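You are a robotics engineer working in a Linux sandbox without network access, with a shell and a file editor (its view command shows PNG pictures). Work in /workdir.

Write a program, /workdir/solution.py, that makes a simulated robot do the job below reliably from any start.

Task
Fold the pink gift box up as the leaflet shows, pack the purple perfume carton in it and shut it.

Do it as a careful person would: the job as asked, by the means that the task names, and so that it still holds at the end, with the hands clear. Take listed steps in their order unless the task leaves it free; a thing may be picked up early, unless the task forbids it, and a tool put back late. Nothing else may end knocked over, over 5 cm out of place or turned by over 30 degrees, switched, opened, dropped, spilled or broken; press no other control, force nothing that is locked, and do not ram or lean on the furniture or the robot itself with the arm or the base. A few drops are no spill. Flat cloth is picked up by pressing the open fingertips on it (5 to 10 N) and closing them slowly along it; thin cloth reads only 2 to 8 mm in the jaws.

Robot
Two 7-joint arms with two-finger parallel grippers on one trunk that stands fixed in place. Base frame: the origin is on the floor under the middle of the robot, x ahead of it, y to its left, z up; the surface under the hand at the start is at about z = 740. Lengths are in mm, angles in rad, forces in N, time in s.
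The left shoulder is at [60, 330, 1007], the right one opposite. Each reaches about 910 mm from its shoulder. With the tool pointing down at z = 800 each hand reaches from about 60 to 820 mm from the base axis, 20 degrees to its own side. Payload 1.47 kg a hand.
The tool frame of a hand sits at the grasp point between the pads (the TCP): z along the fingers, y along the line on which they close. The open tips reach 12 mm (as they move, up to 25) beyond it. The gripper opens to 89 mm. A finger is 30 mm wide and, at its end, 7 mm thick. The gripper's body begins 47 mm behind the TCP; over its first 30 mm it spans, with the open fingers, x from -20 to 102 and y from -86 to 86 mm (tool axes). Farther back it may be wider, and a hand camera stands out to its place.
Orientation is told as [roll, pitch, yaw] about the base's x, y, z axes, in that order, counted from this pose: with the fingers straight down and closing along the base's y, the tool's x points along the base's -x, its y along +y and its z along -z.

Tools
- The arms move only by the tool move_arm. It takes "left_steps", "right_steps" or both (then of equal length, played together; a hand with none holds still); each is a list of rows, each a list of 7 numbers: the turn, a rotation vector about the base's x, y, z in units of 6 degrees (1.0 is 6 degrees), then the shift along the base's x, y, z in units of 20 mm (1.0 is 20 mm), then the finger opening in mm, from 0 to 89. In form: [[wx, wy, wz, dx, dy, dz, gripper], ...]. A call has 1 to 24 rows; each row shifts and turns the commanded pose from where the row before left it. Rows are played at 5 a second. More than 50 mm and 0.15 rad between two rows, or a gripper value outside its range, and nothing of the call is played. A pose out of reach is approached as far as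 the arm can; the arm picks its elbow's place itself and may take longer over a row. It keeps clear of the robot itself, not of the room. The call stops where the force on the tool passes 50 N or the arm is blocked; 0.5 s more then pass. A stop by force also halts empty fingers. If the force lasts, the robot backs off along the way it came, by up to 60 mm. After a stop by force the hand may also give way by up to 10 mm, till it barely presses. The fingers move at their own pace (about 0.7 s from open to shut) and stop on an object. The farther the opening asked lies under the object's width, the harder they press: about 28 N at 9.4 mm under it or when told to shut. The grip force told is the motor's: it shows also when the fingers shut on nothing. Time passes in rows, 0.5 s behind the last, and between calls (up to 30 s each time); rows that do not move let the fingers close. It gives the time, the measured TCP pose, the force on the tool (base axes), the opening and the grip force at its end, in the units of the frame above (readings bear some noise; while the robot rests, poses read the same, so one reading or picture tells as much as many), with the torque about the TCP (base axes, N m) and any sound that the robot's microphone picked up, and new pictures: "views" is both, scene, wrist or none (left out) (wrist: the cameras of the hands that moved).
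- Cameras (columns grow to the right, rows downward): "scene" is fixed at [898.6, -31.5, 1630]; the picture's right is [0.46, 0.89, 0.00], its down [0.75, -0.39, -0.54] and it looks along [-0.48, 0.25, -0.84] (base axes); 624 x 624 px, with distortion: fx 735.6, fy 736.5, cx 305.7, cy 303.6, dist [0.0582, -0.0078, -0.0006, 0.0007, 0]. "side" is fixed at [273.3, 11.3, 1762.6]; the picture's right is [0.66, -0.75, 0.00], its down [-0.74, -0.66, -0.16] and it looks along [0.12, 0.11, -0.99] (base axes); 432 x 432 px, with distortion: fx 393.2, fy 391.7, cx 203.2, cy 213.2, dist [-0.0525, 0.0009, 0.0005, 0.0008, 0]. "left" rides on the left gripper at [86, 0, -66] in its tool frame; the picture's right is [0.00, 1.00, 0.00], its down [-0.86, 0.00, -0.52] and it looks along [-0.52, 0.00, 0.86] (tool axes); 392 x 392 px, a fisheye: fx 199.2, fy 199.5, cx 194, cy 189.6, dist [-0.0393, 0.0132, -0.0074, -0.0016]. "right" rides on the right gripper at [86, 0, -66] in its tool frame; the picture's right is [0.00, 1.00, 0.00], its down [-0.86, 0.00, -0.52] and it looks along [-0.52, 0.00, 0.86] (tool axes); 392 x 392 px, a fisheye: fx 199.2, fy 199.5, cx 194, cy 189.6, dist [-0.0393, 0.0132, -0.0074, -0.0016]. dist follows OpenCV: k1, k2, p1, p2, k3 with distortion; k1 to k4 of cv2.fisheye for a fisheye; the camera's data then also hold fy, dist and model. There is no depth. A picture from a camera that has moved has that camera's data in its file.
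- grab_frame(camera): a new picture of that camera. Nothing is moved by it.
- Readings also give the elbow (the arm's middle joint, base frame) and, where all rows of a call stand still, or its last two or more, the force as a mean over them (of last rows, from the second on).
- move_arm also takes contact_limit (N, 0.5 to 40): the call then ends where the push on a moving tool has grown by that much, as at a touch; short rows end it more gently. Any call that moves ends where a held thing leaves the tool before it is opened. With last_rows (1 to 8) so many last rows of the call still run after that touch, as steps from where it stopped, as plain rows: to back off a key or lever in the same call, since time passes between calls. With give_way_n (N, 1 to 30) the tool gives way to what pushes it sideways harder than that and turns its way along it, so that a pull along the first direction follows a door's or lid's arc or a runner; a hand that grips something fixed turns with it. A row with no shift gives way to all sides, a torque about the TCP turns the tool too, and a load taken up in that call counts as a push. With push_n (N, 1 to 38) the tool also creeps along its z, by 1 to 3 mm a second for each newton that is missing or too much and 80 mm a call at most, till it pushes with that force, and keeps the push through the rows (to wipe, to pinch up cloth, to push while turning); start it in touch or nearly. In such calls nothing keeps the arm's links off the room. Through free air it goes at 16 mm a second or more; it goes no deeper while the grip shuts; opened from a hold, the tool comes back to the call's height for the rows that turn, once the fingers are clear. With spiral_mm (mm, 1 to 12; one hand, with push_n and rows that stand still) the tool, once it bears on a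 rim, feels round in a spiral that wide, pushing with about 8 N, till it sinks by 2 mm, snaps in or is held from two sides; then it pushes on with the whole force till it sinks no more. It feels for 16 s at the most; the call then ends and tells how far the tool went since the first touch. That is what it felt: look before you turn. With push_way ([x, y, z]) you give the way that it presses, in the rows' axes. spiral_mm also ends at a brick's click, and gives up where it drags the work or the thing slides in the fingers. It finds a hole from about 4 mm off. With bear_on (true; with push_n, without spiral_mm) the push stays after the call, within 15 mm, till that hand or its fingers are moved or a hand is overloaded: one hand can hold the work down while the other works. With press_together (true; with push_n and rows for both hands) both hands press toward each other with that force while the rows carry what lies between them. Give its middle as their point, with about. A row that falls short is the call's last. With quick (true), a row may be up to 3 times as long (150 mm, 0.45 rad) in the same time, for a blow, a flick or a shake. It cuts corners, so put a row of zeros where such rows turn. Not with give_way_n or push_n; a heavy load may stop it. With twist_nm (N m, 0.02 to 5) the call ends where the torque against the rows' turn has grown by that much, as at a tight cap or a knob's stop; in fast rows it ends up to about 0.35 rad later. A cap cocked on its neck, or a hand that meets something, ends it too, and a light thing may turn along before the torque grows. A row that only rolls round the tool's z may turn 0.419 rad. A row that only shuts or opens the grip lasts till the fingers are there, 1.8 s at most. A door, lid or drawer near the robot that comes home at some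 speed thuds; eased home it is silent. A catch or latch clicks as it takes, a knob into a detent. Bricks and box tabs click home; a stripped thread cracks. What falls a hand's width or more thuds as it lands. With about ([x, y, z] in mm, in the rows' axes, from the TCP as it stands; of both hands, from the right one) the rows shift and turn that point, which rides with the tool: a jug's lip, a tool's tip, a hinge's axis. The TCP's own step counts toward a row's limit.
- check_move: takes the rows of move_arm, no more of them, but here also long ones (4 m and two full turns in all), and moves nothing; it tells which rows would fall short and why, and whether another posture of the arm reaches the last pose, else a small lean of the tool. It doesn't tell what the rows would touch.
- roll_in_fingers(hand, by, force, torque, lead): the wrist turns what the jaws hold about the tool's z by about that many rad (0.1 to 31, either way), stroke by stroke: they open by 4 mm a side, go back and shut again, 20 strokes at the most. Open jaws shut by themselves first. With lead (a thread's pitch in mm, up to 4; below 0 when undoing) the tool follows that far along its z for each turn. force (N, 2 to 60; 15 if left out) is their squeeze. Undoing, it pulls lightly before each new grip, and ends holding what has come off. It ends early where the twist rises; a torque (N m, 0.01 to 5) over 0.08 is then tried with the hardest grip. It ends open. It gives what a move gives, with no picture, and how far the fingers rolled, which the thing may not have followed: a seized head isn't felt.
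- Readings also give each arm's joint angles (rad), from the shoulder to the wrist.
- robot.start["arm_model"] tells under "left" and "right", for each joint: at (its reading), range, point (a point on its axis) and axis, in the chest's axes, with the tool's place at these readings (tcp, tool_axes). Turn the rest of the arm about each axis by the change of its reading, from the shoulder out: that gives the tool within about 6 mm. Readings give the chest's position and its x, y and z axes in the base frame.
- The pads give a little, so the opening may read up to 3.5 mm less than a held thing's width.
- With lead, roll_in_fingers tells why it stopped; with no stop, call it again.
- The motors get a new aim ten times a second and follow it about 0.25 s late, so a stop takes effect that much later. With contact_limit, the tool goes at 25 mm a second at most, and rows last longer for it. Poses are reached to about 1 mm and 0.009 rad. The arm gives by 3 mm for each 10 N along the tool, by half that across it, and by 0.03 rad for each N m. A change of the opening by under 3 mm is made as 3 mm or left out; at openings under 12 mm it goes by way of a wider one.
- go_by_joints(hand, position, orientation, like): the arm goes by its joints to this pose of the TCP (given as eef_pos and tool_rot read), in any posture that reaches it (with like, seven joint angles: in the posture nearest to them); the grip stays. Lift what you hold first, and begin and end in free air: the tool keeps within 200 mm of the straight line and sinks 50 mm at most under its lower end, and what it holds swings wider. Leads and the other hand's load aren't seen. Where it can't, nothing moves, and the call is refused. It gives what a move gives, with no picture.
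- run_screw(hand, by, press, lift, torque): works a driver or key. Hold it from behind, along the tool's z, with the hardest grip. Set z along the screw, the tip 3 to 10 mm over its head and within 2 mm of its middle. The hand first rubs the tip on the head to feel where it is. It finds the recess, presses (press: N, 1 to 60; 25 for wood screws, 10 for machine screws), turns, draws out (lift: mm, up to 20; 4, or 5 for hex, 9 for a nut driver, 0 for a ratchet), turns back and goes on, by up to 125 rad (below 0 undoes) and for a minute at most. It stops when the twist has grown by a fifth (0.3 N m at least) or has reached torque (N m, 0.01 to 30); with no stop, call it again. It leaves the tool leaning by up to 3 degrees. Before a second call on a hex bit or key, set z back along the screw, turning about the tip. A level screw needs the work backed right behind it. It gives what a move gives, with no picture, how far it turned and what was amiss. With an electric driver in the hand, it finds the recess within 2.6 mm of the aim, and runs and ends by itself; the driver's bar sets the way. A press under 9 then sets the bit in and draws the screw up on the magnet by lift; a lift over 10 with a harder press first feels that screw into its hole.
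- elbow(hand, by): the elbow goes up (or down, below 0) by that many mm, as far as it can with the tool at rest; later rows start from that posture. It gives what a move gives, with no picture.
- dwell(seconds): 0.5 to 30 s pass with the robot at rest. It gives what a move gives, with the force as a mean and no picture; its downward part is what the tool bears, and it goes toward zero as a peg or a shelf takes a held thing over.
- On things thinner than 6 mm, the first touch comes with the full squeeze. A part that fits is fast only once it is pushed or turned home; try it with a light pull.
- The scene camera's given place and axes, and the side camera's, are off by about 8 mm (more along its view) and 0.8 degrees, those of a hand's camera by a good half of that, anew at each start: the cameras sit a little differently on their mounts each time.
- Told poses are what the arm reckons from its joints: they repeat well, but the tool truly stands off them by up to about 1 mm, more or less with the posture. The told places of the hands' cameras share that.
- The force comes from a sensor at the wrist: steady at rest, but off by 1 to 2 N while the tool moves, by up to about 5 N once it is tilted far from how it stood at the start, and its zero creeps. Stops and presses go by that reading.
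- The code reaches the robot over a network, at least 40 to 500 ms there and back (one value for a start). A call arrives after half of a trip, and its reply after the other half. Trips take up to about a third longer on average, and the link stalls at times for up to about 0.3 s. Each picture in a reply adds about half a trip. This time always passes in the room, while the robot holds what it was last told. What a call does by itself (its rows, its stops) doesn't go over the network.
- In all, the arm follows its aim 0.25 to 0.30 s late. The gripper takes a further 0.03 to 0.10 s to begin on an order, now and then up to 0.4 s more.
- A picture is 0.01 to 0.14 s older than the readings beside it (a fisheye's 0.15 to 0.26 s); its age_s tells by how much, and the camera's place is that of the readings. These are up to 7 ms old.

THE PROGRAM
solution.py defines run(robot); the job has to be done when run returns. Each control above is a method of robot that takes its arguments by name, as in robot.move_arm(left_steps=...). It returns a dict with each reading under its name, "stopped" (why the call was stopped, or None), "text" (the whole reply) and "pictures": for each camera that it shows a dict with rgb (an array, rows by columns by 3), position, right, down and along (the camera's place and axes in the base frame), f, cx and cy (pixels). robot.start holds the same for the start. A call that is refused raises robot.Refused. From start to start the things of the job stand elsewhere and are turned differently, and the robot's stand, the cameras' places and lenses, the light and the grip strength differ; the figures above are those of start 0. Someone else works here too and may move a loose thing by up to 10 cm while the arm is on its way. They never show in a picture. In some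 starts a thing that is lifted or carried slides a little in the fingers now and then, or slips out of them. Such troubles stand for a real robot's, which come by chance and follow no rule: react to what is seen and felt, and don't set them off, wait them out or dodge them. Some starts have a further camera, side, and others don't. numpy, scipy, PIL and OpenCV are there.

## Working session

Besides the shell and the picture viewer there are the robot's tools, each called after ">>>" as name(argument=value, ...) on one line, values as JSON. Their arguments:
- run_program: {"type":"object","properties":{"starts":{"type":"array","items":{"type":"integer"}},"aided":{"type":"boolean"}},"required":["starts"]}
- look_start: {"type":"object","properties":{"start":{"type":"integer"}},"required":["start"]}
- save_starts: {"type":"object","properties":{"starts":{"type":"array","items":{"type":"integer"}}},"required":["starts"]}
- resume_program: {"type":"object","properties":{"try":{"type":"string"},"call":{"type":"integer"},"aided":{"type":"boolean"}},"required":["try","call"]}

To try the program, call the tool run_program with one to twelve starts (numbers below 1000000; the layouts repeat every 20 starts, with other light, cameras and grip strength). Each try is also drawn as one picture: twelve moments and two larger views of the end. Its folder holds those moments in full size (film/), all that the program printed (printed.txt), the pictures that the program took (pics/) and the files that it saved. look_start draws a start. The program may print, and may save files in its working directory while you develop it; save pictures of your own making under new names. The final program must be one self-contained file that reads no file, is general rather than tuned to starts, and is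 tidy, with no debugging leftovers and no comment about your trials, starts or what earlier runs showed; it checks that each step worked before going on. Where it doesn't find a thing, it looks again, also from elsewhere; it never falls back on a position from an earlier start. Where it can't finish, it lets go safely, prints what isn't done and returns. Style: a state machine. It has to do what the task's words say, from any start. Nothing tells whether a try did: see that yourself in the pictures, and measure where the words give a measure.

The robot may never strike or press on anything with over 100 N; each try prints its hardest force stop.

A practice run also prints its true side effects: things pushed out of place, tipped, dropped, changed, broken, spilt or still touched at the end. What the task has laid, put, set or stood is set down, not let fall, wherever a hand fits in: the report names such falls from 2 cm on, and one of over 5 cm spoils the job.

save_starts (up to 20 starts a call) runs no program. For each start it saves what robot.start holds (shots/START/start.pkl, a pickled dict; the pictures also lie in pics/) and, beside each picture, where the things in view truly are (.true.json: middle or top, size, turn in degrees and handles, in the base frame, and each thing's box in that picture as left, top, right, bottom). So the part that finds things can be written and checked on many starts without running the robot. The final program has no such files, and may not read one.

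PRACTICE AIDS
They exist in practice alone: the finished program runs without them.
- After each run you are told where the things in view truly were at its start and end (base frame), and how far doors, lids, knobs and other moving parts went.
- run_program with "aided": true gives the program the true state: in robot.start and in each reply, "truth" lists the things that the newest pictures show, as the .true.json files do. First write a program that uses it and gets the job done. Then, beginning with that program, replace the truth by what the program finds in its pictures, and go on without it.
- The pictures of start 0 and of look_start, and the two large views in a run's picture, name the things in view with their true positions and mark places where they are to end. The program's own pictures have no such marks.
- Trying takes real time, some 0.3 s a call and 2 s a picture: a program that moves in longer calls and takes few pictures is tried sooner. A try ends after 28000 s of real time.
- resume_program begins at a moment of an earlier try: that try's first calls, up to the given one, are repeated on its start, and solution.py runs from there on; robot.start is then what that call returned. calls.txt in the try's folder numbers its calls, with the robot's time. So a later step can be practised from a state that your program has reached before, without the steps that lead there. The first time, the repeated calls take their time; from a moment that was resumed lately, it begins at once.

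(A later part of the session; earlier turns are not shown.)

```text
truly, at the end (base frame, mm): pink gift box middle [489.0, 131.0, 741.0], turned -85.0 degrees; purple perfume carton middle [472.0, -262.0, 758.0], turned 38.0 degrees; pink gift box inside top [493.0, 131.0, 743.0], turned -85.0 degrees; pink gift box left wall top middle [482.0, 221.0, 794.0], turned to 93.5 degrees (shut 90.0, open 0.0); pink gift box left lid wing middle [538.0, 236.0, 848.0], turned to -1.2 degrees (shut 90.0, open 0.0); pink gift box tuck flap middle [549.0, 135.0, 922.0], turned to 0.2 degrees (shut 90.0, open 0.0); pink gift box lid middle [546.0, 135.0, 847.0], turned to -1.4 degrees (shut 90.0, open 0.0); pink gift box left front ear middle [452.0, 218.0, 767.0], turned to 89.5 degrees (shut 90.0, open 0.0); pink gift box left inner wall middle [482.0, 217.0, 768.0], turned to 85.7 degrees (shut 90.0, open 0.0); pink gift box left outer wall middle [482.0, 224.0, 768.0], turned to 89.5 degrees (shut 90.0, open 0.0); pink gift box front wall middle [435.0, 126.0, 768.0], turned to 89.7 degrees (shut 90.0, open 0.0); pink gift box left back ear middle [513.0, 223.0, 767.0], turned to 89.5 degrees (shut 90.0, open 0.0); pink gift box right lid wing middle [533.0, 53.0, 849.0], turned to 92.9 degrees (shut 90.0, open 0.0); pink gift box back wall middle [543.0, 135.0, 768.0], turned to 89.2 degrees (shut 90.0, open 0.0); pink gift box right wall top middle [496.0, 41.0, 794.0], turned to 92.7 degrees (shut 90.0, open 0.0); pink gift box right outer wall middle [497.0, 37.0, 768.0], turned to 89.5 degrees (shut 90.0, open 0.0)
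truly, parts that move: pink gift box left lid wing turns from 90 (shut) to 0 (open) degrees: 0 at the start, -4.5 to 0.1 on the way, -1.2 at the end; pink gift box lid turns from 90 (shut) to 0 (open) degrees: -0 at the start, -9.2 to 12.2 on the way, -1.4 at the end; pink gift box tuck flap turns from 90 (shut) to 0 (open) degrees: -0 at the start, -1.6 to 1.2 on the way, 0.2 at the end; pink gift box left back ear turns from 90 (shut) to 0 (open) degrees: 0 at the start, -43.5 to 161.4 on the way, 89.5 at the end; pink gift box back wall turns from 90 (shut) to 0 (open) degrees: -0 at the start, -0 to 157.6 on the way, 89.2 at the end; pink gift box right lid wing turns from 90 (shut) to 0 (open) degrees: 0 at the start, 0 to 172 on the way, 92.9 at the end; pink gift box left outer wall turns from 90 (shut) to 0 (open) degrees: -0 at the start, -0 to 90.3 on the way, 89.5 at the end; pink gift box left wall top turns from 90 (shut) to 0 (open) degrees: 0 at the start, 0 to 95 on the way, 93.5 at the end

start 3: the program ran to its end; ended at 975 s after 546 calls; force stops 0; side effects: none; picture: runs/065_start3/film.png
truly, at the start (base frame, mm): pink gift box middle [475.0, 142.0, 741.0], turned -97.0 degrees; purple perfume carton middle [557.0, -112.0, 758.0], turned 21.0 degrees; pink gift box inside top [479.0, 142.0, 743.0], turned -97.0 degrees; pink gift box right inner wall middle [452.0, -36.0, 741.0], turned to 0.0 degrees (shut 90.0, open 0.0); pink gift box right wall top middle [456.0, -7.0, 741.0], turned to 0.0 degrees (shut 90.0, open 0.0); pink gift box right back ear middle [539.0, 19.0, 741.0], turned to 0.0 degrees (shut 90.0, open 0.0); pink gift box right outer wall middle [460.0, 23.0, 741.0], turned to -0.0 degrees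 (shut 90.0, open 0.0); pink gift box right lid wing middle [622.0, 21.0, 741.0], turned to 0.0 degrees (shut 90.0, open 0.0); pink gift box right front ear middle [382.0, 40.0, 741.0], turned to -0.0 degrees (shut 90.0, open 0.0); pink gift box left front ear middle [411.0, 265.0, 741.0], turned to -0.0 degrees (shut 90.0, open 0.0); pink gift box front wall middle [396.0, 152.0, 741.0], turned to 0.0 degrees (shut 90.0, open 0.0); pink gift box left outer wall middle [491.0, 261.0, 741.0], turned to -0.0 degrees (shut 90.0, open 0.0); pink gift box back wall middle [555.0, 132.0, 741.0], turned to -0.0 degrees (shut 90.0, open 0.0); pink gift box left wall top middle [494.0, 291.0, 741.0], turned to 0.0 degrees (shut 90.0, open 0.0); pink gift box left inner wall middle [498.0, 320.0, 741.0], turned to 0.0 degrees (shut 90.0, open 0.0); pink gift box lid middle [633.0, 122.0, 741.0], turned to -0.0 degrees (shut 90.0, open 0.0)
truly, at the end (base frame, mm): pink gift box middle [491.0, 140.0, 741.0], turned -87.0 degrees; purple perfume carton middle [486.0, 141.0, 761.0], turned 93.0 degrees; pink gift box inside top [495.0, 141.0, 743.0], turned -87.0 degrees; pink gift box left wall top middle [486.0, 230.0, 794.0], turned to 93.6 degrees (shut 90.0, open 0.0); pink gift box right wall top middle [497.0, 50.0, 794.0], turned to 93.2 degrees (shut 90.0, open 0.0); pink gift box left outer wall middle [486.0, 234.0, 768.0], turned to 89.5 degrees (shut 90.0, open 0.0); pink gift box left front ear middle [455.0, 229.0, 767.0], turned to 89.5 degrees (shut 90.0, open 0.0); pink gift box left lid wing middle [487.0, 223.0, 773.0], turned to 89.4 degrees (shut 90.0, open 0.0); pink gift box left inner wall middle [486.0, 227.0, 768.0], turned to 85.7 degrees (shut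 90.0, open 0.0); pink gift box right front ear middle [466.0, 49.0, 767.0], turned to 89.5 degrees (shut 90.0, open 0.0); pink gift box right outer wall middle [497.0, 47.0, 768.0], turned to 89.5 degrees (shut 90.0, open 0.0); pink gift box right lid wing middle [497.0, 59.0, 773.0], turned to 92.2 degrees (shut 90.0, open 0.0); pink gift box left back ear middle [516.0, 232.0, 766.0], turned to 89.5 degrees (shut 90.0, open 0.0); pink gift box right inner wall middle [496.0, 54.0, 768.0], turned to 86.0 degrees (shut 90.0, open 0.0); pink gift box right back ear middle [527.0, 52.0, 766.0], turned to 89.5 degrees (shut 90.0, open 0.0); pink gift box lid middle [492.0, 141.0, 792.0], turned to 91.5 degrees (shut 90.0, open 0.0)
truly, parts that move: pink gift box right inner wall turns from 90 (shut) to 0 (open) degrees: 0 at the start, 0 to 100 on the way, 86 at the end; pink gift box right wall top turns from 90 (shut) to 0 (open) degrees: 0 at the start, -0.5 to 98.2 on the way, 93.2 at the end; pink gift box right back ear turns from 90 (shut) to 0 (open) degrees: 0 at the start, -57.9 to 160.8 on the way, 89.5 at the end; pink gift box right outer wall turns from 90 (shut) to 0 (open) degrees: -0 at the start, -0 to 90.5 on the way, 89.5 at the end; pink gift box right lid wing turns from 90 (shut) to 0 (open) degrees: 0 at the start, 0 to 172 on the way, 92.2 at the end; pink gift box right front ear turns from 90 (shut) to 0 (open) degrees: -0 at the start, -78.8 to 164.9 on the way, 89.5 at the end; pink gift box left front ear turns from 90 (shut) to 0 (open) degrees: -0 at the start, -78.8 to 163.6 on the way, 89.5 at the end; pink gift box front wall turns from 90 (shut) to 0 (open) degrees: 0 at the start, 0 to 161.2 on the way, 89.9 at the end

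start 4: the program ran to its end; ended at 931 s after 521 calls; force stops 0; side effects: none; picture: runs/065_start4/film.png
truly, at the start (base frame, mm): pink gift box middle [444.0, 110.0, 741.0], turned -45.0 degrees; purple perfume carton middle [497.0, -155.0, 758.0], turned 174.0 degrees; pink gift box inside top [447.0, 113.0, 743.0], turned -45.0 degrees; pink gift box right front ear middle [469.0, -26.0, 741.0], turned to -0.0 degrees (shut 90.0, open 0.0); pink gift box right inner wall middle [571.0, -16.0, 741.0], turned to 0.0 degrees (shut 90.0, open 0.0); pink gift box right wall top middle [550.0, 5.0, 741.0], turned to 0.0 degrees (shut 90.0, open 0.0); pink gift box right outer wall middle [529.0, 26.0, 741.0], turned to -0.0 degrees (shut 90.0, open 0.0); pink gift box front wall middle [387.0, 53.0, 741.0], turned to 0.0 degrees (shut 90.0, open 0.0); pink gift box left back ear middle [419.0, 246.0, 741.0], turned to 0.0 degrees (shut 90.0, open 0.0); pink gift box left outer wall middle [359.0, 195.0, 741.0], turned to -0.0 degrees (shut 90.0, open 0.0); pink gift box left wall top middle [337.0, 216.0, 741.0], turned to 0.0 degrees (shut 90.0, open 0.0); pink gift box back wall middle [501.0, 167.0, 741.0], turned to -0.0 degrees (shut 90.0, open 0.0); pink gift box left inner wall middle [317.0, 236.0, 741.0], turned to 0.0 degrees (shut 90.0, open 0.0); pink gift box left lid wing middle [485.0, 295.0, 741.0], turned to 0.0 degrees (shut 90.0, open 0.0); pink gift box left front ear middle [308.0, 134.0, 741.0], turned to -0.0 degrees (shut 90.0, open 0.0); pink gift box lid middle [556.0, 223.0, 741.0], turned to -0.0 degrees (shut 90.0, open 0.0)
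truly, at the end (base frame, mm): pink gift box middle [487.0, 137.0, 741.0], turned -87.0 degrees; purple perfume carton middle [480.0, 135.0, 761.0], turned -87.0 degrees; pink gift box inside top [491.0, 137.0, 743.0], turned -87.0 degrees; pink gift box left wall top middle [482.0, 227.0, 794.0], turned to 93.6 degrees (shut 90.0, open 0.0); pink gift box right wall top middle [491.0, 47.0, 794.0], turned to 92.7 degrees (shut 90.0, open 0.0); pink gift box left outer wall middle [482.0, 230.0, 768.0], turned to 89.5 degrees (shut 90.0, open 0.0); pink gift box left front ear middle [452.0, 225.0, 767.0], turned to 89.5 degrees (shut 90.0, open 0.0); pink gift box left lid wing middle [483.0, 218.0, 773.0], turned to 93.0 degrees (shut 90.0, open 0.0); pink gift box left inner wall middle [483.0, 223.0, 768.0], turned to 85.6 degrees (shut 90.0, open 0.0); pink gift box right outer wall middle [491.0, 43.0, 768.0], turned to 89.5 degrees (shut 90.0, open 0.0); pink gift box right lid wing middle [491.0, 55.0, 773.0], turned to 89.6 degrees (shut 90.0, open 0.0); pink gift box right inner wall middle [491.0, 51.0, 768.0], turned to 86.6 degrees (shut 90.0, open 0.0); pink gift box left back ear middle [513.0, 228.0, 766.0], turned to 89.5 degrees (shut 90.0, open 0.0); pink gift box right back ear middle [521.0, 48.0, 766.0], turned to 89.5 degrees (shut 90.0, open 0.0); pink gift box lid middle [488.0, 137.0, 792.0], turned to 91.5 degrees (shut 90.0, open 0.0); pink gift box tuck flap middle [436.0, 134.0, 767.0], turned to 88.0 degrees (shut 90.0, open 0.0)
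truly, parts that move: pink gift box right front ear turns from 90 (shut) to 0 (open) degrees: -0 at the start, -78.8 to 162.4 on the way, 89.5 at the end; pink gift box right inner wall turns from 90 (shut) to 0 (open) degrees: 0 at the start, 0 to 108.3 on the way, 86.6 at the end; pink gift box right wall top turns from 90 (shut) to 0 (open) degrees: 0 at the start, -1.6 to 98.1 on the way, 92.7 at the end; pink gift box right outer wall turns from 90 (shut) to 0 (open) degrees: -0 at the start, -0 to 90.5 on the way, 89.5 at the end; pink gift box front wall turns from 90 (shut) to 0 (open) degrees: 0 at the start, 0 to 161.2 on the way, 89.7 at the end; pink gift box left back ear turns from 90 (shut) to 0 (open) degrees: 0 at the start, -38.7 to 162.3 on the way, 89.5 at the end; pink gift box left outer wall turns from 90 (shut) to 0 (open) degrees: -0 at the start, -0 to 90.5 on the way, 89.5 at the end; pink gift box left wall top turns from 90 (shut) to 0 (open) degrees: 0 at the start, -0.3 to 95 on the way, 93.6 at the end

start 5: the program ran to its end; ended at 957 s after 518 calls; force stops 0; side effects: none; picture: runs/065_start5/film.png
truly, at the start (base frame, mm): pink gift box middle [432.0, 45.0, 741.0], turned -81.0 degrees; purple perfume carton middle [492.0, -238.0, 758.0], turned -143.0 degrees; pink gift box inside top [436.0, 46.0, 743.0], turned -81.0 degrees; pink gift box left outer wall middle [412.0, 164.0, 741.0], turned to -0.0 degrees (shut 90.0, open 0.0); pink gift box left back ear middle [491.0, 170.0, 741.0], turned to 0.0 degrees (shut 90.0, open 0.0); pink gift box left wall top middle [407.0, 193.0, 741.0], turned to 0.0 degrees (shut 90.0, open 0.0); pink gift box left inner wall middle [403.0, 222.0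, 741.0], turned to 0.0 degrees (shut 90.0, open 0.0); pink gift box back wall middle [511.0, 59.0, 741.0], turned to -0.0 degrees (shut 90.0, open 0.0); pink gift box left front ear middle [335.0, 144.0, 741.0], turned to -0.0 degrees (shut 90.0, open 0.0); pink gift box left lid wing middle [574.0, 171.0, 741.0], turned to 0.0 degrees (shut 90.0, open 0.0); pink gift box front wall middle [353.0, 32.0, 741.0], turned to 0.0 degrees (shut 90.0, open 0.0); pink gift box right inner wall middle [461.0, -131.0, 741.0], turned to 0.0 degrees (shut 90.0, open 0.0); pink gift box right wall top middle [456.0, -102.0, 741.0], turned to 0.0 degrees (shut 90.0, open 0.0); pink gift box lid middle [589.0, 71.0, 741.0], turned to -0.0 degrees (shut 90.0, open 0.0); pink gift box right outer wall middle [451.0, -73.0, 741.0], turned to -0.0 degrees (shut 90.0, open 0.0); pink gift box right front ear middle [372.0, -79.0, 741.0], turned to -0.0 degrees (shut 90.0, open 0.0)
truly, at the end (base frame, mm): pink gift box middle [484.0, 136.0, 741.0], turned -88.0 degrees; pink gift box inside top [488.0, 136.0, 743.0], turned -88.0 degrees; pink gift box left wall top middle [481.0, 226.0, 794.0], turned to 93.5 degrees (shut 90.0, open 0.0); pink gift box right wall top middle [487.0, 45.0, 794.0], turned to 92.6 degrees (shut 90.0, open 0.0); pink gift box left outer wall middle [481.0, 229.0, 768.0], turned to 89.5 degrees (shut 90.0, open 0.0); pink gift box right front ear middle [457.0, 45.0, 767.0], turned to 89.5 degrees (shut 90.0, open 0.0); pink gift box left front ear middle [451.0, 225.0, 767.0], turned to 89.5 degrees (shut 90.0, open 0.0); pink gift box left lid wing middle [482.0, 217.0, 773.0], turned to 91.3 degrees (shut 90.0, open 0.0); pink gift box right outer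 wall middle [487.0, 42.0, 768.0], turned to 89.5 degrees (shut 90.0, open 0.0); pink gift box right lid wing middle [488.0, 55.0, 773.0], turned to 94.4 degrees (shut 90.0, open 0.0); pink gift box left inner wall middle [482.0, 222.0, 768.0], turned to 85.7 degrees (shut 90.0, open 0.0); pink gift box right inner wall middle [487.0, 49.0, 768.0], turned to 86.6 degrees (shut 90.0, open 0.0); pink gift box left back ear middle [512.0, 227.0, 766.0], turned to 89.5 degrees (shut 90.0, open 0.0); pink gift box right back ear middle [517.0, 46.0, 766.0], turned to 89.5 degrees (shut 90.0, open 0.0); pink gift box lid middle [485.0, 136.0, 792.0], turned to 91.5 degrees (shut 90.0, open 0.0); pink gift box front wall middle [430.0, 134.0, 768.0], turned to 89.8 degrees (shut 90.0, open 0.0)
truly, parts that move: pink gift box left outer wall turns from 90 (shut) to 0 (open) degrees: -0 at the start, -0 to 90.5 on the way, 89.5 at the end; pink gift box left back ear turns from 90 (shut) to 0 (open) degrees: 0 at the start, -40.3 to 160.6 on the way, 89.5 at the end; pink gift box left wall top turns from 90 (shut) to 0 (open) degrees: 0 at the start, -0.3 to 95 on the way, 93.5 at the end; pink gift box left inner wall turns from 90 (shut) to 0 (open) degrees: 0 at the start, 0 to 109.6 on the way, 85.7 at the end; pink gift box back wall turns from 90 (shut) to 0 (open) degrees: -0 at the start, -0 to 156.6 on the way, 90.7 at the end; pink gift box left front ear turns from 90 (shut) to 0 (open) degrees: -0 at the start, -77.6 to 163.5 on the way, 89.5 at the end; pink gift box left lid wing turns from 90 (shut) to 0 (open) degrees: 0 at the start, -4.7 to 169 on the way, 91.3 at the end; pink gift box front wall turns from 90 (shut) to 0 (open) degrees: 0 at the start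, 0 to 160.9 on the way, 89.8 at the end

start 6: the program ran to its end; ended at 576 s after 321 calls; force stops 0; side effects: none; picture: runs/065_start6/film.png
truly, at the start (base frame, mm): pink gift box middle [421.0, 216.0, 741.0], turned -59.0 degrees; purple perfume carton middle [470.0, -132.0, 758.0], turned 45.0 degrees; pink gift box inside top [424.0, 218.0, 743.0], turned -59.0 degrees; pink gift box left lid wing middle [505.0, 386.0, 741.0], turned to 0.0 degrees (shut 90.0, open 0.0); pink gift box left back ear middle [429.0, 354.0, 741.0], turned to 0.0 degrees (shut 90.0, open 0.0); pink gift box lid middle [557.0, 299.0, 741.0], turned to -0.0 degrees (shut 90.0, open 0.0); pink gift box tuck flap middle [621.0, 339.0, 741.0], turned to 0.0 degrees (shut 90.0, open 0.0); pink gift box right inner wall middle [514.0, 63.0, 741.0], turned to 0.0 degrees (shut 90.0, open 0.0); pink gift box back wall middle [489.0, 258.0, 741.0], turned to -0.0 degrees (shut 90.0, open 0.0); pink gift box left wall top middle [342.0, 344.0, 741.0], turned to 0.0 degrees (shut 90.0, open 0.0); pink gift box right wall top middle [499.0, 88.0, 741.0], turned to 0.0 degrees (shut 90.0, open 0.0); pink gift box left outer wall middle [358.0, 319.0, 741.0], turned to -0.0 degrees (shut 90.0, open 0.0); pink gift box left inner wall middle [327.0, 369.0, 741.0], turned to 0.0 degrees (shut 90.0, open 0.0); gift box leaflet middle [756.0, 103.0, 873.0], turned -107.0 degrees; pink gift box right outer wall middle [483.0, 114.0, 741.0], turned to -0.0 degrees (shut 90.0, open 0.0); pink gift box right front ear middle [412.0, 78.0, 741.0], turned to -0.0 degrees (shut 90.0, open 0.0)
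truly, at the end (base frame, mm): pink gift box middle [497.0, 133.0, 741.0], turned -87.0 degrees; purple perfume carton middle [470.0, -265.0, 758.0], turned 45.0 degrees; pink gift box inside top [501.0, 133.0, 743.0], turned -87.0 degrees; pink gift box tuck flap middle [571.0, 137.0, 921.0], turned to 0.1 degrees (shut 90.0, open 0.0); pink gift box lid middle [563.0, 136.0, 846.0], turned to 0.8 degrees (shut 90.0, open 0.0); pink gift box left lid wing middle [559.0, 237.0, 847.0], turned to -0.0 degrees (shut 90.0, open 0.0); pink gift box front wall middle [442.0, 131.0, 768.0], turned to 87.7 degrees (shut 90.0, open 0.0); pink gift box back wall middle [555.0, 136.0, 768.0], turned to 83.1 degrees (shut 90.0, open 0.0); pink gift box right lid wing middle [568.0, 35.0, 847.0], turned to 0.1 degrees (shut 90.0, open 0.0); pink gift box left front ear middle [423.0, 238.0, 766.0], turned to -38.7 degrees (shut 90.0, open 0.0); pink gift box left back ear middle [557.0, 248.0, 765.0], turned to -20.8 degrees (shut 90.0, open 0.0); pink gift box left outer wall middle [492.0, 253.0, 742.0], turned to 0.0 degrees (shut 90.0, open 0.0); pink gift box left wall top middle [490.0, 283.0, 742.0], turned to 0.0 degrees (shut 90.0, open 0.0); pink gift box left inner wall middle [489.0, 312.0, 742.0], turned to -0.0 degrees (shut 90.0, open 0.0); pink gift box right front ear middle [433.0, 22.0, 766.0], turned to -38.7 degrees (shut 90.0, open 0.0); pink gift box right back ear middle [568.0, 25.0, 765.0], turned to -21.6 degrees (shut 90.0, open 0.0)
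truly, parts that move: pink gift box left lid wing turns from 90 (shut) to 0 (open) degrees: 0 at the start, -0.5 to 0.1 on the way, -0 at the end; pink gift box left back ear turns from 90 (shut) to 0 (open) degrees: 0 at the start, -42.4 to 0.2 on the way, -20.8 at the end; pink gift box lid turns from 90 (shut) to 0 (open) degrees: -0 at the start, -6.6 to 12.3 on the way, 0.8 at the end; pink gift box tuck flap turns from 90 (shut) to 0 (open) degrees: 0 at the start, -1.5 to 1.1 on the way, 0.1 at the end; pink gift box right inner wall turns from 90 (shut) to 0 (open) degrees: 0 at the start, 0 to 0 on the way, -0 at the end; pink gift box back wall turns from 90 (shut) to 0 (open) degrees: -0 at the start, -0 to 157.2 on the way, 83.1 at the end; pink gift box left wall top turns from 90 (shut) to 0 (open) degrees: 0 at the start, 0 to 0 on the way, 0 at the end; pink gift box right wall top turns from 90 (shut) to 0 (open) degrees: 0 at the start, 0 to 0 on the way, -0 at the end

start 8: the program ran to its end; ended at 576 s after 322 calls; force stops 0; side effects: none; picture: runs/065_start8/film.png
truly, at the start (base frame, mm): pink gift box middle [437.0, 188.0, 741.0], turned -82.0 degrees; purple perfume carton middle [510.0, -57.0, 758.0], turned 7.0 degrees; pink gift box inside top [441.0, 189.0, 743.0], turned -82.0 degrees; pink gift box right inner wall middle [461.0, 11.0, 741.0], turned to 0.0 degrees (shut 90.0, open 0.0); pink gift box right wall top middle [457.0, 40.0, 741.0], turned to 0.0 degrees (shut 90.0, open 0.0); pink gift box right front ear middle [374.0, 65.0, 741.0], turned to -0.0 degrees (shut 90.0, open 0.0); pink gift box left front ear middle [343.0, 290.0, 741.0], turned to -0.0 degrees (shut 90.0, open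 0.0); pink gift box left outer wall middle [420.0, 307.0, 741.0], turned to -0.0 degrees (shut 90.0, open 0.0); pink gift box right outer wall middle [453.0, 69.0, 741.0], turned to -0.0 degrees (shut 90.0, open 0.0); pink gift box front wall middle [357.0, 177.0, 741.0], turned to 0.0 degrees (shut 90.0, open 0.0); pink gift box left wall top middle [416.0, 337.0, 741.0], turned to 0.0 degrees (shut 90.0, open 0.0); pink gift box left inner wall middle [413.0, 366.0, 741.0], turned to 0.0 degrees (shut 90.0, open 0.0); pink gift box left back ear middle [500.0, 311.0, 741.0], turned to 0.0 degrees (shut 90.0, open 0.0); pink gift box back wall middle [517.0, 199.0, 741.0], turned to -0.0 degrees (shut 90.0, open 0.0); pink gift box right back ear middle [530.0, 86.0, 741.0], turned to 0.0 degrees (shut 90.0, open 0.0); pink gift box left lid wing middle [582.0, 310.0, 741.0], turned to 0.0 degrees (shut 90.0, open 0.0)
truly, at the end (base frame, mm): pink gift box middle [496.0, 134.0, 741.0], turned -87.0 degrees; purple perfume carton middle [489.0, -237.0, 758.0], turned 6.0 degrees; pink gift box inside top [500.0, 134.0, 743.0], turned -87.0 degrees; pink gift box tuck flap middle [570.0, 138.0, 921.0], turned to -0.0 degrees (shut 90.0, open 0.0); pink gift box lid middle [562.0, 137.0, 846.0], turned to 0.6 degrees (shut 90.0, open 0.0); pink gift box left lid wing middle [557.0, 238.0, 847.0], turned to -0.0 degrees (shut 90.0, open 0.0); pink gift box right lid wing middle [567.0, 36.0, 847.0], turned to 0.1 degrees (shut 90.0, open 0.0); pink gift box front wall middle [440.0, 131.0, 768.0], turned to 87.0 degrees (shut 90.0, open 0.0); pink gift box back wall middle [553.0, 137.0, 768.0], turned to 83.2 degrees (shut 90.0, open 0.0); pink gift box left front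 ear middle [421.0, 239.0, 766.0], turned to -37.4 degrees (shut 90.0, open 0.0); pink gift box left back ear middle [556.0, 249.0, 765.0], turned to -21.2 degrees (shut 90.0, open 0.0); pink gift box right back ear middle [567.0, 26.0, 765.0], turned to -21.2 degrees (shut 90.0, open 0.0); pink gift box left outer wall middle [490.0, 254.0, 742.0], turned to 0.1 degrees (shut 90.0, open 0.0); pink gift box right inner wall middle [505.0, -45.0, 742.0], turned to 0.0 degrees (shut 90.0, open 0.0); pink gift box left wall top middle [488.0, 284.0, 742.0], turned to -0.0 degrees (shut 90.0, open 0.0); pink gift box right wall top middle [503.0, -16.0, 742.0], turned to 0.0 degrees (shut 90.0, open 0.0)
truly, parts that move: pink gift box right inner wall turns from 90 (shut) to 0 (open) degrees: 0 at the start, 0 to 0 on the way, 0 at the end; pink gift box right wall top turns from 90 (shut) to 0 (open) degrees: 0 at the start, 0 to 0 on the way, 0 at the end; pink gift box right front ear turns from 90 (shut) to 0 (open) degrees: -0 at the start, -77.6 to 0.2 on the way, -37.4 at the end; pink gift box left front ear turns from 90 (shut) to 0 (open) degrees: -0 at the start, -77.6 to 0.3 on the way, -37.4 at the end; pink gift box left outer wall turns from 90 (shut) to 0 (open) degrees: -0 at the start, -0 to 3.9 on the way, 0.1 at the end; pink gift box right outer wall turns from 90 (shut) to 0 (open) degrees: -0 at the start, -0.1 to 4.2 on the way, 0 at the end; pink gift box front wall turns from 90 (shut) to 0 (open) degrees: 0 at the start, 0 to 160.9 on the way, 87 at the end; pink gift box left wall top turns from 90 (shut) to 0 (open) degrees: 0 at the start, 0 to 0 on the way, -0 at the end

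start 9: the program ran to its end; ended at 1080 s after 522 calls; force stops 0; side effects: none; picture: runs/065_start9/film.png
truly, at the start (base frame, mm): pink gift box middle [402.0, 72.0, 741.0], turned -122.0 degrees; purple perfume carton middle [447.0, -282.0, 758.0], turned 95.0 degrees; pink gift box inside top [406.0, 70.0, 743.0], turned -122.0 degrees; pink gift box left outer wall middle [466.0, 173.0, 741.0], turned to -0.0 degrees (shut 90.0, open 0.0); pink gift box left wall top middle [482.0, 199.0, 741.0], turned to 0.0 degrees (shut 90.0, open 0.0); pink gift box left front ear middle [396.0, 210.0, 741.0], turned to -0.0 degrees (shut 90.0, open 0.0); pink gift box left inner wall middle [498.0, 224.0, 741.0], turned to 0.0 degrees (shut 90.0, open 0.0); pink gift box left back ear middle [530.0, 126.0, 741.0], turned to 0.0 degrees (shut 90.0, open 0.0); pink gift box right lid wing middle [484.0, -99.0, 741.0], turned to 0.0 degrees (shut 90.0, open 0.0); pink gift box front wall middle [334.0, 114.0, 741.0], turned to 0.0 degrees (shut 90.0, open 0.0); pink gift box back wall middle [471.0, 29.0, 741.0], turned to -0.0 degrees (shut 90.0, open 0.0); pink gift box right back ear middle [409.0, -66.0, 741.0], turned to 0.0 degrees (shut 90.0, open 0.0); pink gift box tuck flap middle [601.0, -53.0, 741.0], turned to -0.0 degrees (shut 90.0, open 0.0); pink gift box left lid wing middle [592.0, 72.0, 741.0], turned to 0.0 degrees (shut 90.0, open 0.0); pink gift box lid middle [537.0, -13.0, 741.0], turned to -0.0 degrees (shut 90.0, open 0.0); pink gift box right outer wall middle [339.0, -30.0, 741.0], turned to -0.0 degrees (shut 90.0, open 0.0)
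truly, at the end (base frame, mm): pink gift box middle [484.0, 139.0, 741.0], turned -85.0 degrees; purple perfume carton middle [477.0, 138.0, 761.0], turned 94.0 degrees; pink gift box inside top [488.0, 139.0, 743.0], turned -85.0 degrees; pink gift box left wall top middle [477.0, 228.0, 794.0], turned to 93.6 degrees (shut 90.0, open 0.0); pink gift box right wall top middle [491.0, 49.0, 794.0], turned to 92.6 degrees (shut 90.0, open 0.0); pink gift box left outer wall middle [476.0, 232.0, 768.0], turned to 89.5 degrees (shut 90.0, open 0.0); pink gift box left lid wing middle [478.0, 219.0, 773.0], turned to 93.1 degrees (shut 90.0, open 0.0); pink gift box left front ear middle [446.0, 226.0, 767.0], turned to 89.5 degrees (shut 90.0, open 0.0); pink gift box right front ear middle [461.0, 46.0, 767.0], turned to 89.5 degrees (shut 90.0, open 0.0); pink gift box left inner wall middle [477.0, 225.0, 768.0], turned to 85.6 degrees (shut 90.0, open 0.0); pink gift box right outer wall middle [491.0, 45.0, 768.0], turned to 89.5 degrees (shut 90.0, open 0.0); pink gift box right lid wing middle [491.0, 57.0, 773.0], turned to 91.5 degrees (shut 90.0, open 0.0); pink gift box right inner wall middle [491.0, 52.0, 768.0], turned to 86.6 degrees (shut 90.0, open 0.0); pink gift box left back ear middle [507.0, 231.0, 766.0], turned to 89.5 degrees (shut 90.0, open 0.0); pink gift box right back ear middle [521.0, 51.0, 766.0], turned to 89.5 degrees (shut 90.0, open 0.0); pink gift box lid middle [485.0, 139.0, 792.0], turned to 91.5 degrees (shut 90.0, open 0.0)
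truly, parts that move: pink gift box left outer wall turns from 90 (shut) to 0 (open) degrees: -0 at the start, -0 to 90.5 on the way, 89.5 at the end; pink gift box left wall top turns from 90 (shut) to 0 (open) degrees: 0 at the start, -2.4 to 95 on the way, 93.6 at the end; pink gift box left front ear turns from 90 (shut) to 0 (open) degrees: -0 at the start, -78.7 to 163.7 on the way, 89.5 at the end; pink gift box left inner wall turns from 90 (shut) to 0 (open) degrees: 0 at the start, 0 to 103.7 on the way, 85.6 at the end; pink gift box left back ear turns from 90 (shut) to 0 (open) degrees: 0 at the start, -43 to 160.2 on the way, 89.5 at the end; pink gift box right lid wing turns from 90 (shut) to 0 (open) degrees: 0 at the start, 0 to 172 on the way, 91.5 at the end; pink gift box front wall turns from 90 (shut) to 0 (open) degrees: 0 at the start, 0 to 161.2 on the way, 89.8 at the end; pink gift box back wall turns from 90 (shut) to 0 (open) degrees: -0 at the start, -0 to 157.6 on the way, 90.7 at the end

start 10: the program ran to its end; ended at 113 s after 77 calls; force stops 0; side effects: none; picture: runs/065_start10/film.png
truly, at the start (base frame, mm): pink gift box middle [386.0, 130.0, 741.0], turned -98.0 degrees; purple perfume carton middle [412.0, -139.0, 758.0], turned -118.0 degrees; pink gift box inside top [390.0, 129.0, 743.0], turned -98.0 degrees; pink gift box left back ear middle [480.0, 231.0, 741.0], turned to 0.0 degrees (shut 90.0, open 0.0); pink gift box left wall top middle [407.0, 278.0, 741.0], turned to 0.0 degrees (shut 90.0, open 0.0); pink gift box left outer wall middle [403.0, 248.0, 741.0], turned to -0.0 degrees (shut 90.0, open 0.0); pink gift box left inner wall middle [411.0, 307.0, 741.0], turned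 to 0.0 degrees (shut 90.0, open 0.0); pink gift box left lid wing middle [559.0, 207.0, 741.0], turned to 0.0 degrees (shut 90.0, open 0.0); pink gift box left front ear middle [323.0, 253.0, 741.0], turned to -0.0 degrees (shut 90.0, open 0.0); pink gift box back wall middle [466.0, 118.0, 741.0], turned to -0.0 degrees (shut 90.0, open 0.0); pink gift box right inner wall middle [361.0, -48.0, 741.0], turned to 0.0 degrees (shut 90.0, open 0.0); pink gift box lid middle [544.0, 107.0, 741.0], turned to -0.0 degrees (shut 90.0, open 0.0); pink gift box right back ear middle [448.0, 6.0, 741.0], turned to 0.0 degrees (shut 90.0, open 0.0); pink gift box right wall top middle [365.0, -19.0, 741.0], turned to 0.0 degrees (shut 90.0, open 0.0); pink gift box right outer wall middle [369.0, 11.0, 741.0], turned to -0.0 degrees (shut 90.0, open 0.0); pink gift box right lid wing middle [530.0, 7.0, 741.0], turned to 0.0 degrees (shut 90.0, open 0.0)
truly, at the end (base frame, mm): pink gift box middle [386.0, 130.0, 741.0], turned -98.0 degrees; purple perfume carton middle [412.0, -139.0, 758.0], turned -118.0 degrees; pink gift box inside top [390.0, 129.0, 743.0], turned -98.0 degrees; pink gift box left back ear middle [480.0, 231.0, 741.0], turned to 0.0 degrees (shut 90.0, open 0.0); pink gift box left inner wall middle [411.0, 307.0, 741.0], turned to 0.0 degrees (shut 90.0, open 0.0); pink gift box left wall top middle [407.0, 278.0, 741.0], turned to 0.0 degrees (shut 90.0, open 0.0); pink gift box left outer wall middle [403.0, 248.0, 741.0], turned to -0.0 degrees (shut 90.0, open 0.0); pink gift box left lid wing middle [559.0, 207.0, 741.0], turned to 0.0 degrees (shut 90.0, open 0.0); pink gift box right back ear middle [448.0, 6.0, 741.0], turned to 0.0 degrees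 (shut 90.0, open 0.0); pink gift box right lid wing middle [530.0, 7.0, 741.0], turned to 0.0 degrees (shut 90.0, open 0.0); pink gift box right inner wall middle [361.0, -48.0, 741.0], turned to 0.0 degrees (shut 90.0, open 0.0); pink gift box right wall top middle [365.0, -19.0, 741.0], turned to 0.0 degrees (shut 90.0, open 0.0); pink gift box left front ear middle [323.0, 253.0, 741.0], turned to -0.0 degrees (shut 90.0, open 0.0); pink gift box right outer wall middle [369.0, 11.0, 741.0], turned to -0.0 degrees (shut 90.0, open 0.0); pink gift box back wall middle [466.0, 118.0, 741.0], turned to -0.0 degrees (shut 90.0, open 0.0); pink gift box lid middle [544.0, 107.0, 741.0], turned to -0.0 degrees (shut 90.0, open 0.0)
truly, parts that move: pink gift box left back ear turns from 90 (shut) to 0 (open) degrees: 0 at the start, 0 to 0 on the way, 0 at the end; pink gift box left wall top turns from 90 (shut) to 0 (open) degrees: 0 at the start, 0 to 0 on the way, 0 at the end; pink gift box left outer wall turns from 90 (shut) to 0 (open) degrees: -0 at the start, -0 to -0 on the way, -0 at the end; pink gift box left inner wall turns from 90 (shut) to 0 (open) degrees: 0 at the start, 0 to 0 on the way, 0 at the end; pink gift box left lid wing turns from 90 (shut) to 0 (open) degrees: 0 at the start, 0 to 0 on the way, 0 at the end; pink gift box left front ear turns from 90 (shut) to 0 (open) degrees: -0 at the start, -0 to -0 on the way, -0 at the end; pink gift box back wall turns from 90 (shut) to 0 (open) degrees: -0 at the start, -0 to -0 on the way, -0 at the end; pink gift box right inner wall turns from 90 (shut) to 0 (open) degrees: 0 at the start, 0 to 0 on the way, 0 at the end

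start 11: the program ran to its end; ended at 888 s after 497 calls; force stops 0; side effects: none; picture: runs/065_start11/film.png
truly, at the start (base frame, mm): pink gift box middle [413.0, -12.0, 741.0], turned -79.0 degrees; purple perfume carton middle [567.0, -280.0, 758.0], turned 107.0 degrees; pink gift box inside top [416.0, -11.0, 743.0], turned -79.0 degrees; pink gift box left back ear middle [469.0, 115.0, 741.0], turned to 0.0 degrees (shut 90.0, open 0.0); pink gift box left outer wall middle [390.0, 106.0, 741.0], turned to -0.0 degrees (shut 90.0, open 0.0); pink gift box left wall top middle [384.0, 136.0, 741.0], turned to 0.0 degrees (shut 90.0, open 0.0); pink gift box left inner wall middle [379.0, 164.0, 741.0], turned to 0.0 degrees (shut 90.0, open 0.0); pink gift box left lid wing middle [551.0, 118.0, 741.0], turned to 0.0 degrees (shut 90.0, open 0.0); pink gift box back wall middle [492.0, 4.0, 741.0], turned to -0.0 degrees (shut 90.0, open 0.0); pink gift box left front ear middle [314.0, 85.0, 741.0], turned to -0.0 degrees (shut 90.0, open 0.0); pink gift box lid middle [569.0, 18.0, 741.0], turned to -0.0 degrees (shut 90.0, open 0.0); pink gift box front wall middle [334.0, -27.0, 741.0], turned to -0.0 degrees (shut 90.0, open 0.0); pink gift box tuck flap middle [643.0, 32.0, 741.0], turned to -0.0 degrees (shut 90.0, open 0.0); pink gift box right inner wall middle [446.0, -188.0, 741.0], turned to 0.0 degrees (shut 90.0, open 0.0); pink gift box right back ear middle [512.0, -108.0, 741.0], turned to 0.0 degrees (shut 90.0, open 0.0); pink gift box right wall top middle [441.0, -159.0, 741.0], turned to 0.0 degrees (shut 90.0, open 0.0)
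truly, at the end (base frame, mm): pink gift box middle [490.0, 134.0, 741.0], turned -89.0 degrees; purple perfume carton middle [484.0, 133.0, 761.0], turned 91.0 degrees; pink gift box inside top [494.0, 135.0, 743.0], turned -89.0 degrees; pink gift box left wall top middle [489.0, 225.0, 794.0], turned to 93.5 degrees (shut 90.0, open 0.0); pink gift box right wall top middle [492.0, 44.0, 794.0], turned to 93.1 degrees (shut 90.0, open 0.0); pink gift box left front ear middle [458.0, 224.0, 767.0], turned to 89.5 degrees (shut 90.0, open 0.0); pink gift box left outer wall middle [489.0, 228.0, 768.0], turned to 89.5 degrees (shut 90.0, open 0.0); pink gift box right front ear middle [462.0, 44.0, 767.0], turned to 89.5 degrees (shut 90.0, open 0.0); pink gift box left lid wing middle [490.0, 216.0, 773.0], turned to 92.4 degrees (shut 90.0, open 0.0); pink gift box right outer wall middle [492.0, 41.0, 768.0], turned to 89.5 degrees (shut 90.0, open 0.0); pink gift box right lid wing middle [493.0, 52.0, 773.0], turned to 88.9 degrees (shut 90.0, open 0.0); pink gift box left inner wall middle [489.0, 221.0, 768.0], turned to 85.7 degrees (shut 90.0, open 0.0); pink gift box right inner wall middle [492.0, 48.0, 768.0], turned to 86.1 degrees (shut 90.0, open 0.0); pink gift box left back ear middle [519.0, 225.0, 766.0], turned to 89.5 degrees (shut 90.0, open 0.0); pink gift box right back ear middle [522.0, 45.0, 766.0], turned to 89.5 degrees (shut 90.0, open 0.0); pink gift box lid middle [491.0, 134.0, 792.0], turned to 91.5 degrees (shut 90.0, open 0.0)
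truly, parts that move: pink gift box left back ear turns from 90 (shut) to 0 (open) degrees: 0 at the start, -40.3 to 163 on the way, 89.5 at the end; pink gift box left outer wall turns from 90 (shut) to 0 (open) degrees: -0 at the start, -0 to 90.5 on the way, 89.5 at the end; pink gift box left wall top turns from 90 (shut) to 0 (open) degrees: 0 at the start, -1.4 to 95 on the way, 93.5 at the end; pink gift box left inner wall turns from 90 (shut) to 0 (open) degrees: 0 at the start, 0 to 103.2 on the way, 85.7 at the end; pink gift box left lid wing turns from 90 (shut) to 0 (open) degrees: 0 at the start, -4.6 to 172 on the way, 92.4 at the end; pink gift box back wall turns from 90 (shut) to 0 (open) degrees: -0 at the start, -0 to 156.8 on the way, 90.7 at the end; pink gift box left front ear turns from 90 (shut) to 0 (open) degrees: -0 at the start, -78.2 to 163.2 on the way, 89.5 at the end; pink gift box lid turns from 90 (shut) to 0 (open) degrees: -0 at the start, -54.9 to 91.5 on the way, 91.5 at the end

start 13: the program ran to its end; ended at 994 s after 527 calls; force stops 0; side effects: none; picture: runs/065_start13/film.png
truly, at the start (base frame, mm): pink gift box middle [494.0, 101.0, 741.0], turned -73.0 degrees; purple perfume carton middle [555.0, -170.0, 758.0], turned -164.0 degrees; pink gift box inside top [498.0, 102.0, 743.0], turned -73.0 degrees; pink gift box left wall top middle [449.0, 244.0, 741.0], turned to 0.0 degrees (shut 90.0, open 0.0); pink gift box left inner wall middle [440.0, 272.0, 741.0], turned to 0.0 degrees (shut 90.0, open 0.0); pink gift box left outer wall middle [458.0, 215.0, 741.0], turned to -0.0 degrees (shut 90.0, open 0.0); pink gift box left front ear middle [384.0, 186.0, 741.0],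 turned to -0.0 degrees (shut 90.0, open 0.0); pink gift box left back ear middle [535.0, 233.0, 741.0], turned to 0.0 degrees (shut 90.0, open 0.0); pink gift box left lid wing middle [617.0, 245.0, 741.0], turned to 0.0 degrees (shut 90.0, open 0.0); pink gift box front wall middle [417.0, 77.0, 741.0], turned to 0.0 degrees (shut 90.0, open 0.0); pink gift box back wall middle [571.0, 125.0, 741.0], turned to -0.0 degrees (shut 90.0, open 0.0); pink gift box right front ear middle [452.0, -31.0, 741.0], turned to -0.0 degrees (shut 90.0, open 0.0); pink gift box right inner wall middle [547.0, -70.0, 741.0], turned to 0.0 degrees (shut 90.0, open 0.0); pink gift box right wall top middle [538.0, -42.0, 741.0], turned to 0.0 degrees (shut 90.0, open 0.0); pink gift box right outer wall middle [530.0, -14.0, 741.0], turned to -0.0 degrees (shut 90.0, open 0.0); pink gift box lid middle [646.0, 148.0, 741.0], turned to -0.0 degrees (shut 90.0, open 0.0)
truly, at the end (base frame, mm): pink gift box middle [488.0, 137.0, 741.0], turned -88.0 degrees; purple perfume carton middle [483.0, 135.0, 761.0], turned -88.0 degrees; pink gift box inside top [492.0, 137.0, 743.0], turned -88.0 degrees; pink gift box left wall top middle [485.0, 227.0, 794.0], turned to 93.6 degrees (shut 90.0, open 0.0); pink gift box right wall top middle [491.0, 46.0, 794.0], turned to 92.6 degrees (shut 90.0, open 0.0); pink gift box left front ear middle [455.0, 226.0, 767.0], turned to 89.5 degrees (shut 90.0, open 0.0); pink gift box left outer wall middle [485.0, 230.0, 768.0], turned to 89.5 degrees (shut 90.0, open 0.0); pink gift box right front ear middle [461.0, 46.0, 767.0], turned to 89.5 degrees (shut 90.0, open 0.0); pink gift box left lid wing middle [486.0, 218.0, 773.0], turned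 to 93.2 degrees (shut 90.0, open 0.0); pink gift box right outer wall middle [492.0, 43.0, 768.0], turned to 89.5 degrees (shut 90.0, open 0.0); pink gift box right lid wing middle [492.0, 55.0, 773.0], turned to 90.0 degrees (shut 90.0, open 0.0); pink gift box left inner wall middle [486.0, 223.0, 768.0], turned to 85.6 degrees (shut 90.0, open 0.0); pink gift box right inner wall middle [491.0, 50.0, 768.0], turned to 86.6 degrees (shut 90.0, open 0.0); pink gift box left back ear middle [515.0, 228.0, 766.0], turned to 89.5 degrees (shut 90.0, open 0.0); pink gift box right back ear middle [522.0, 48.0, 766.0], turned to 89.5 degrees (shut 90.0, open 0.0); pink gift box lid middle [489.0, 137.0, 792.0], turned to 91.5 degrees (shut 90.0, open 0.0)
truly, parts that move: pink gift box left wall top turns from 90 (shut) to 0 (open) degrees: 0 at the start, -0.5 to 95 on the way, 93.6 at the end; pink gift box left inner wall turns from 90 (shut) to 0 (open) degrees: 0 at the start, 0 to 109.1 on the way, 85.6 at the end; pink gift box left outer wall turns from 90 (shut) to 0 (open) degrees: -0 at the start, -0 to 90 on the way, 89.5 at the end; pink gift box left front ear turns from 90 (shut) to 0 (open) degrees: -0 at the start, -78.5 to 163 on the way, 89.5 at the end; pink gift box left back ear turns from 90 (shut) to 0 (open) degrees: 0 at the start, -44 to 162.1 on the way, 89.5 at the end; pink gift box left lid wing turns from 90 (shut) to 0 (open) degrees: 0 at the start, -3.9 to 172 on the way, 93.2 at the end; pink gift box front wall turns from 90 (shut) to 0 (open) degrees: 0 at the start, 0 to 161.1 on the way, 89.5 at the end; pink gift box back wall turns from 90 (shut) to 0 (open) degrees: -0 at the start, -0 to 157.9 on the way, 91 at the end
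```

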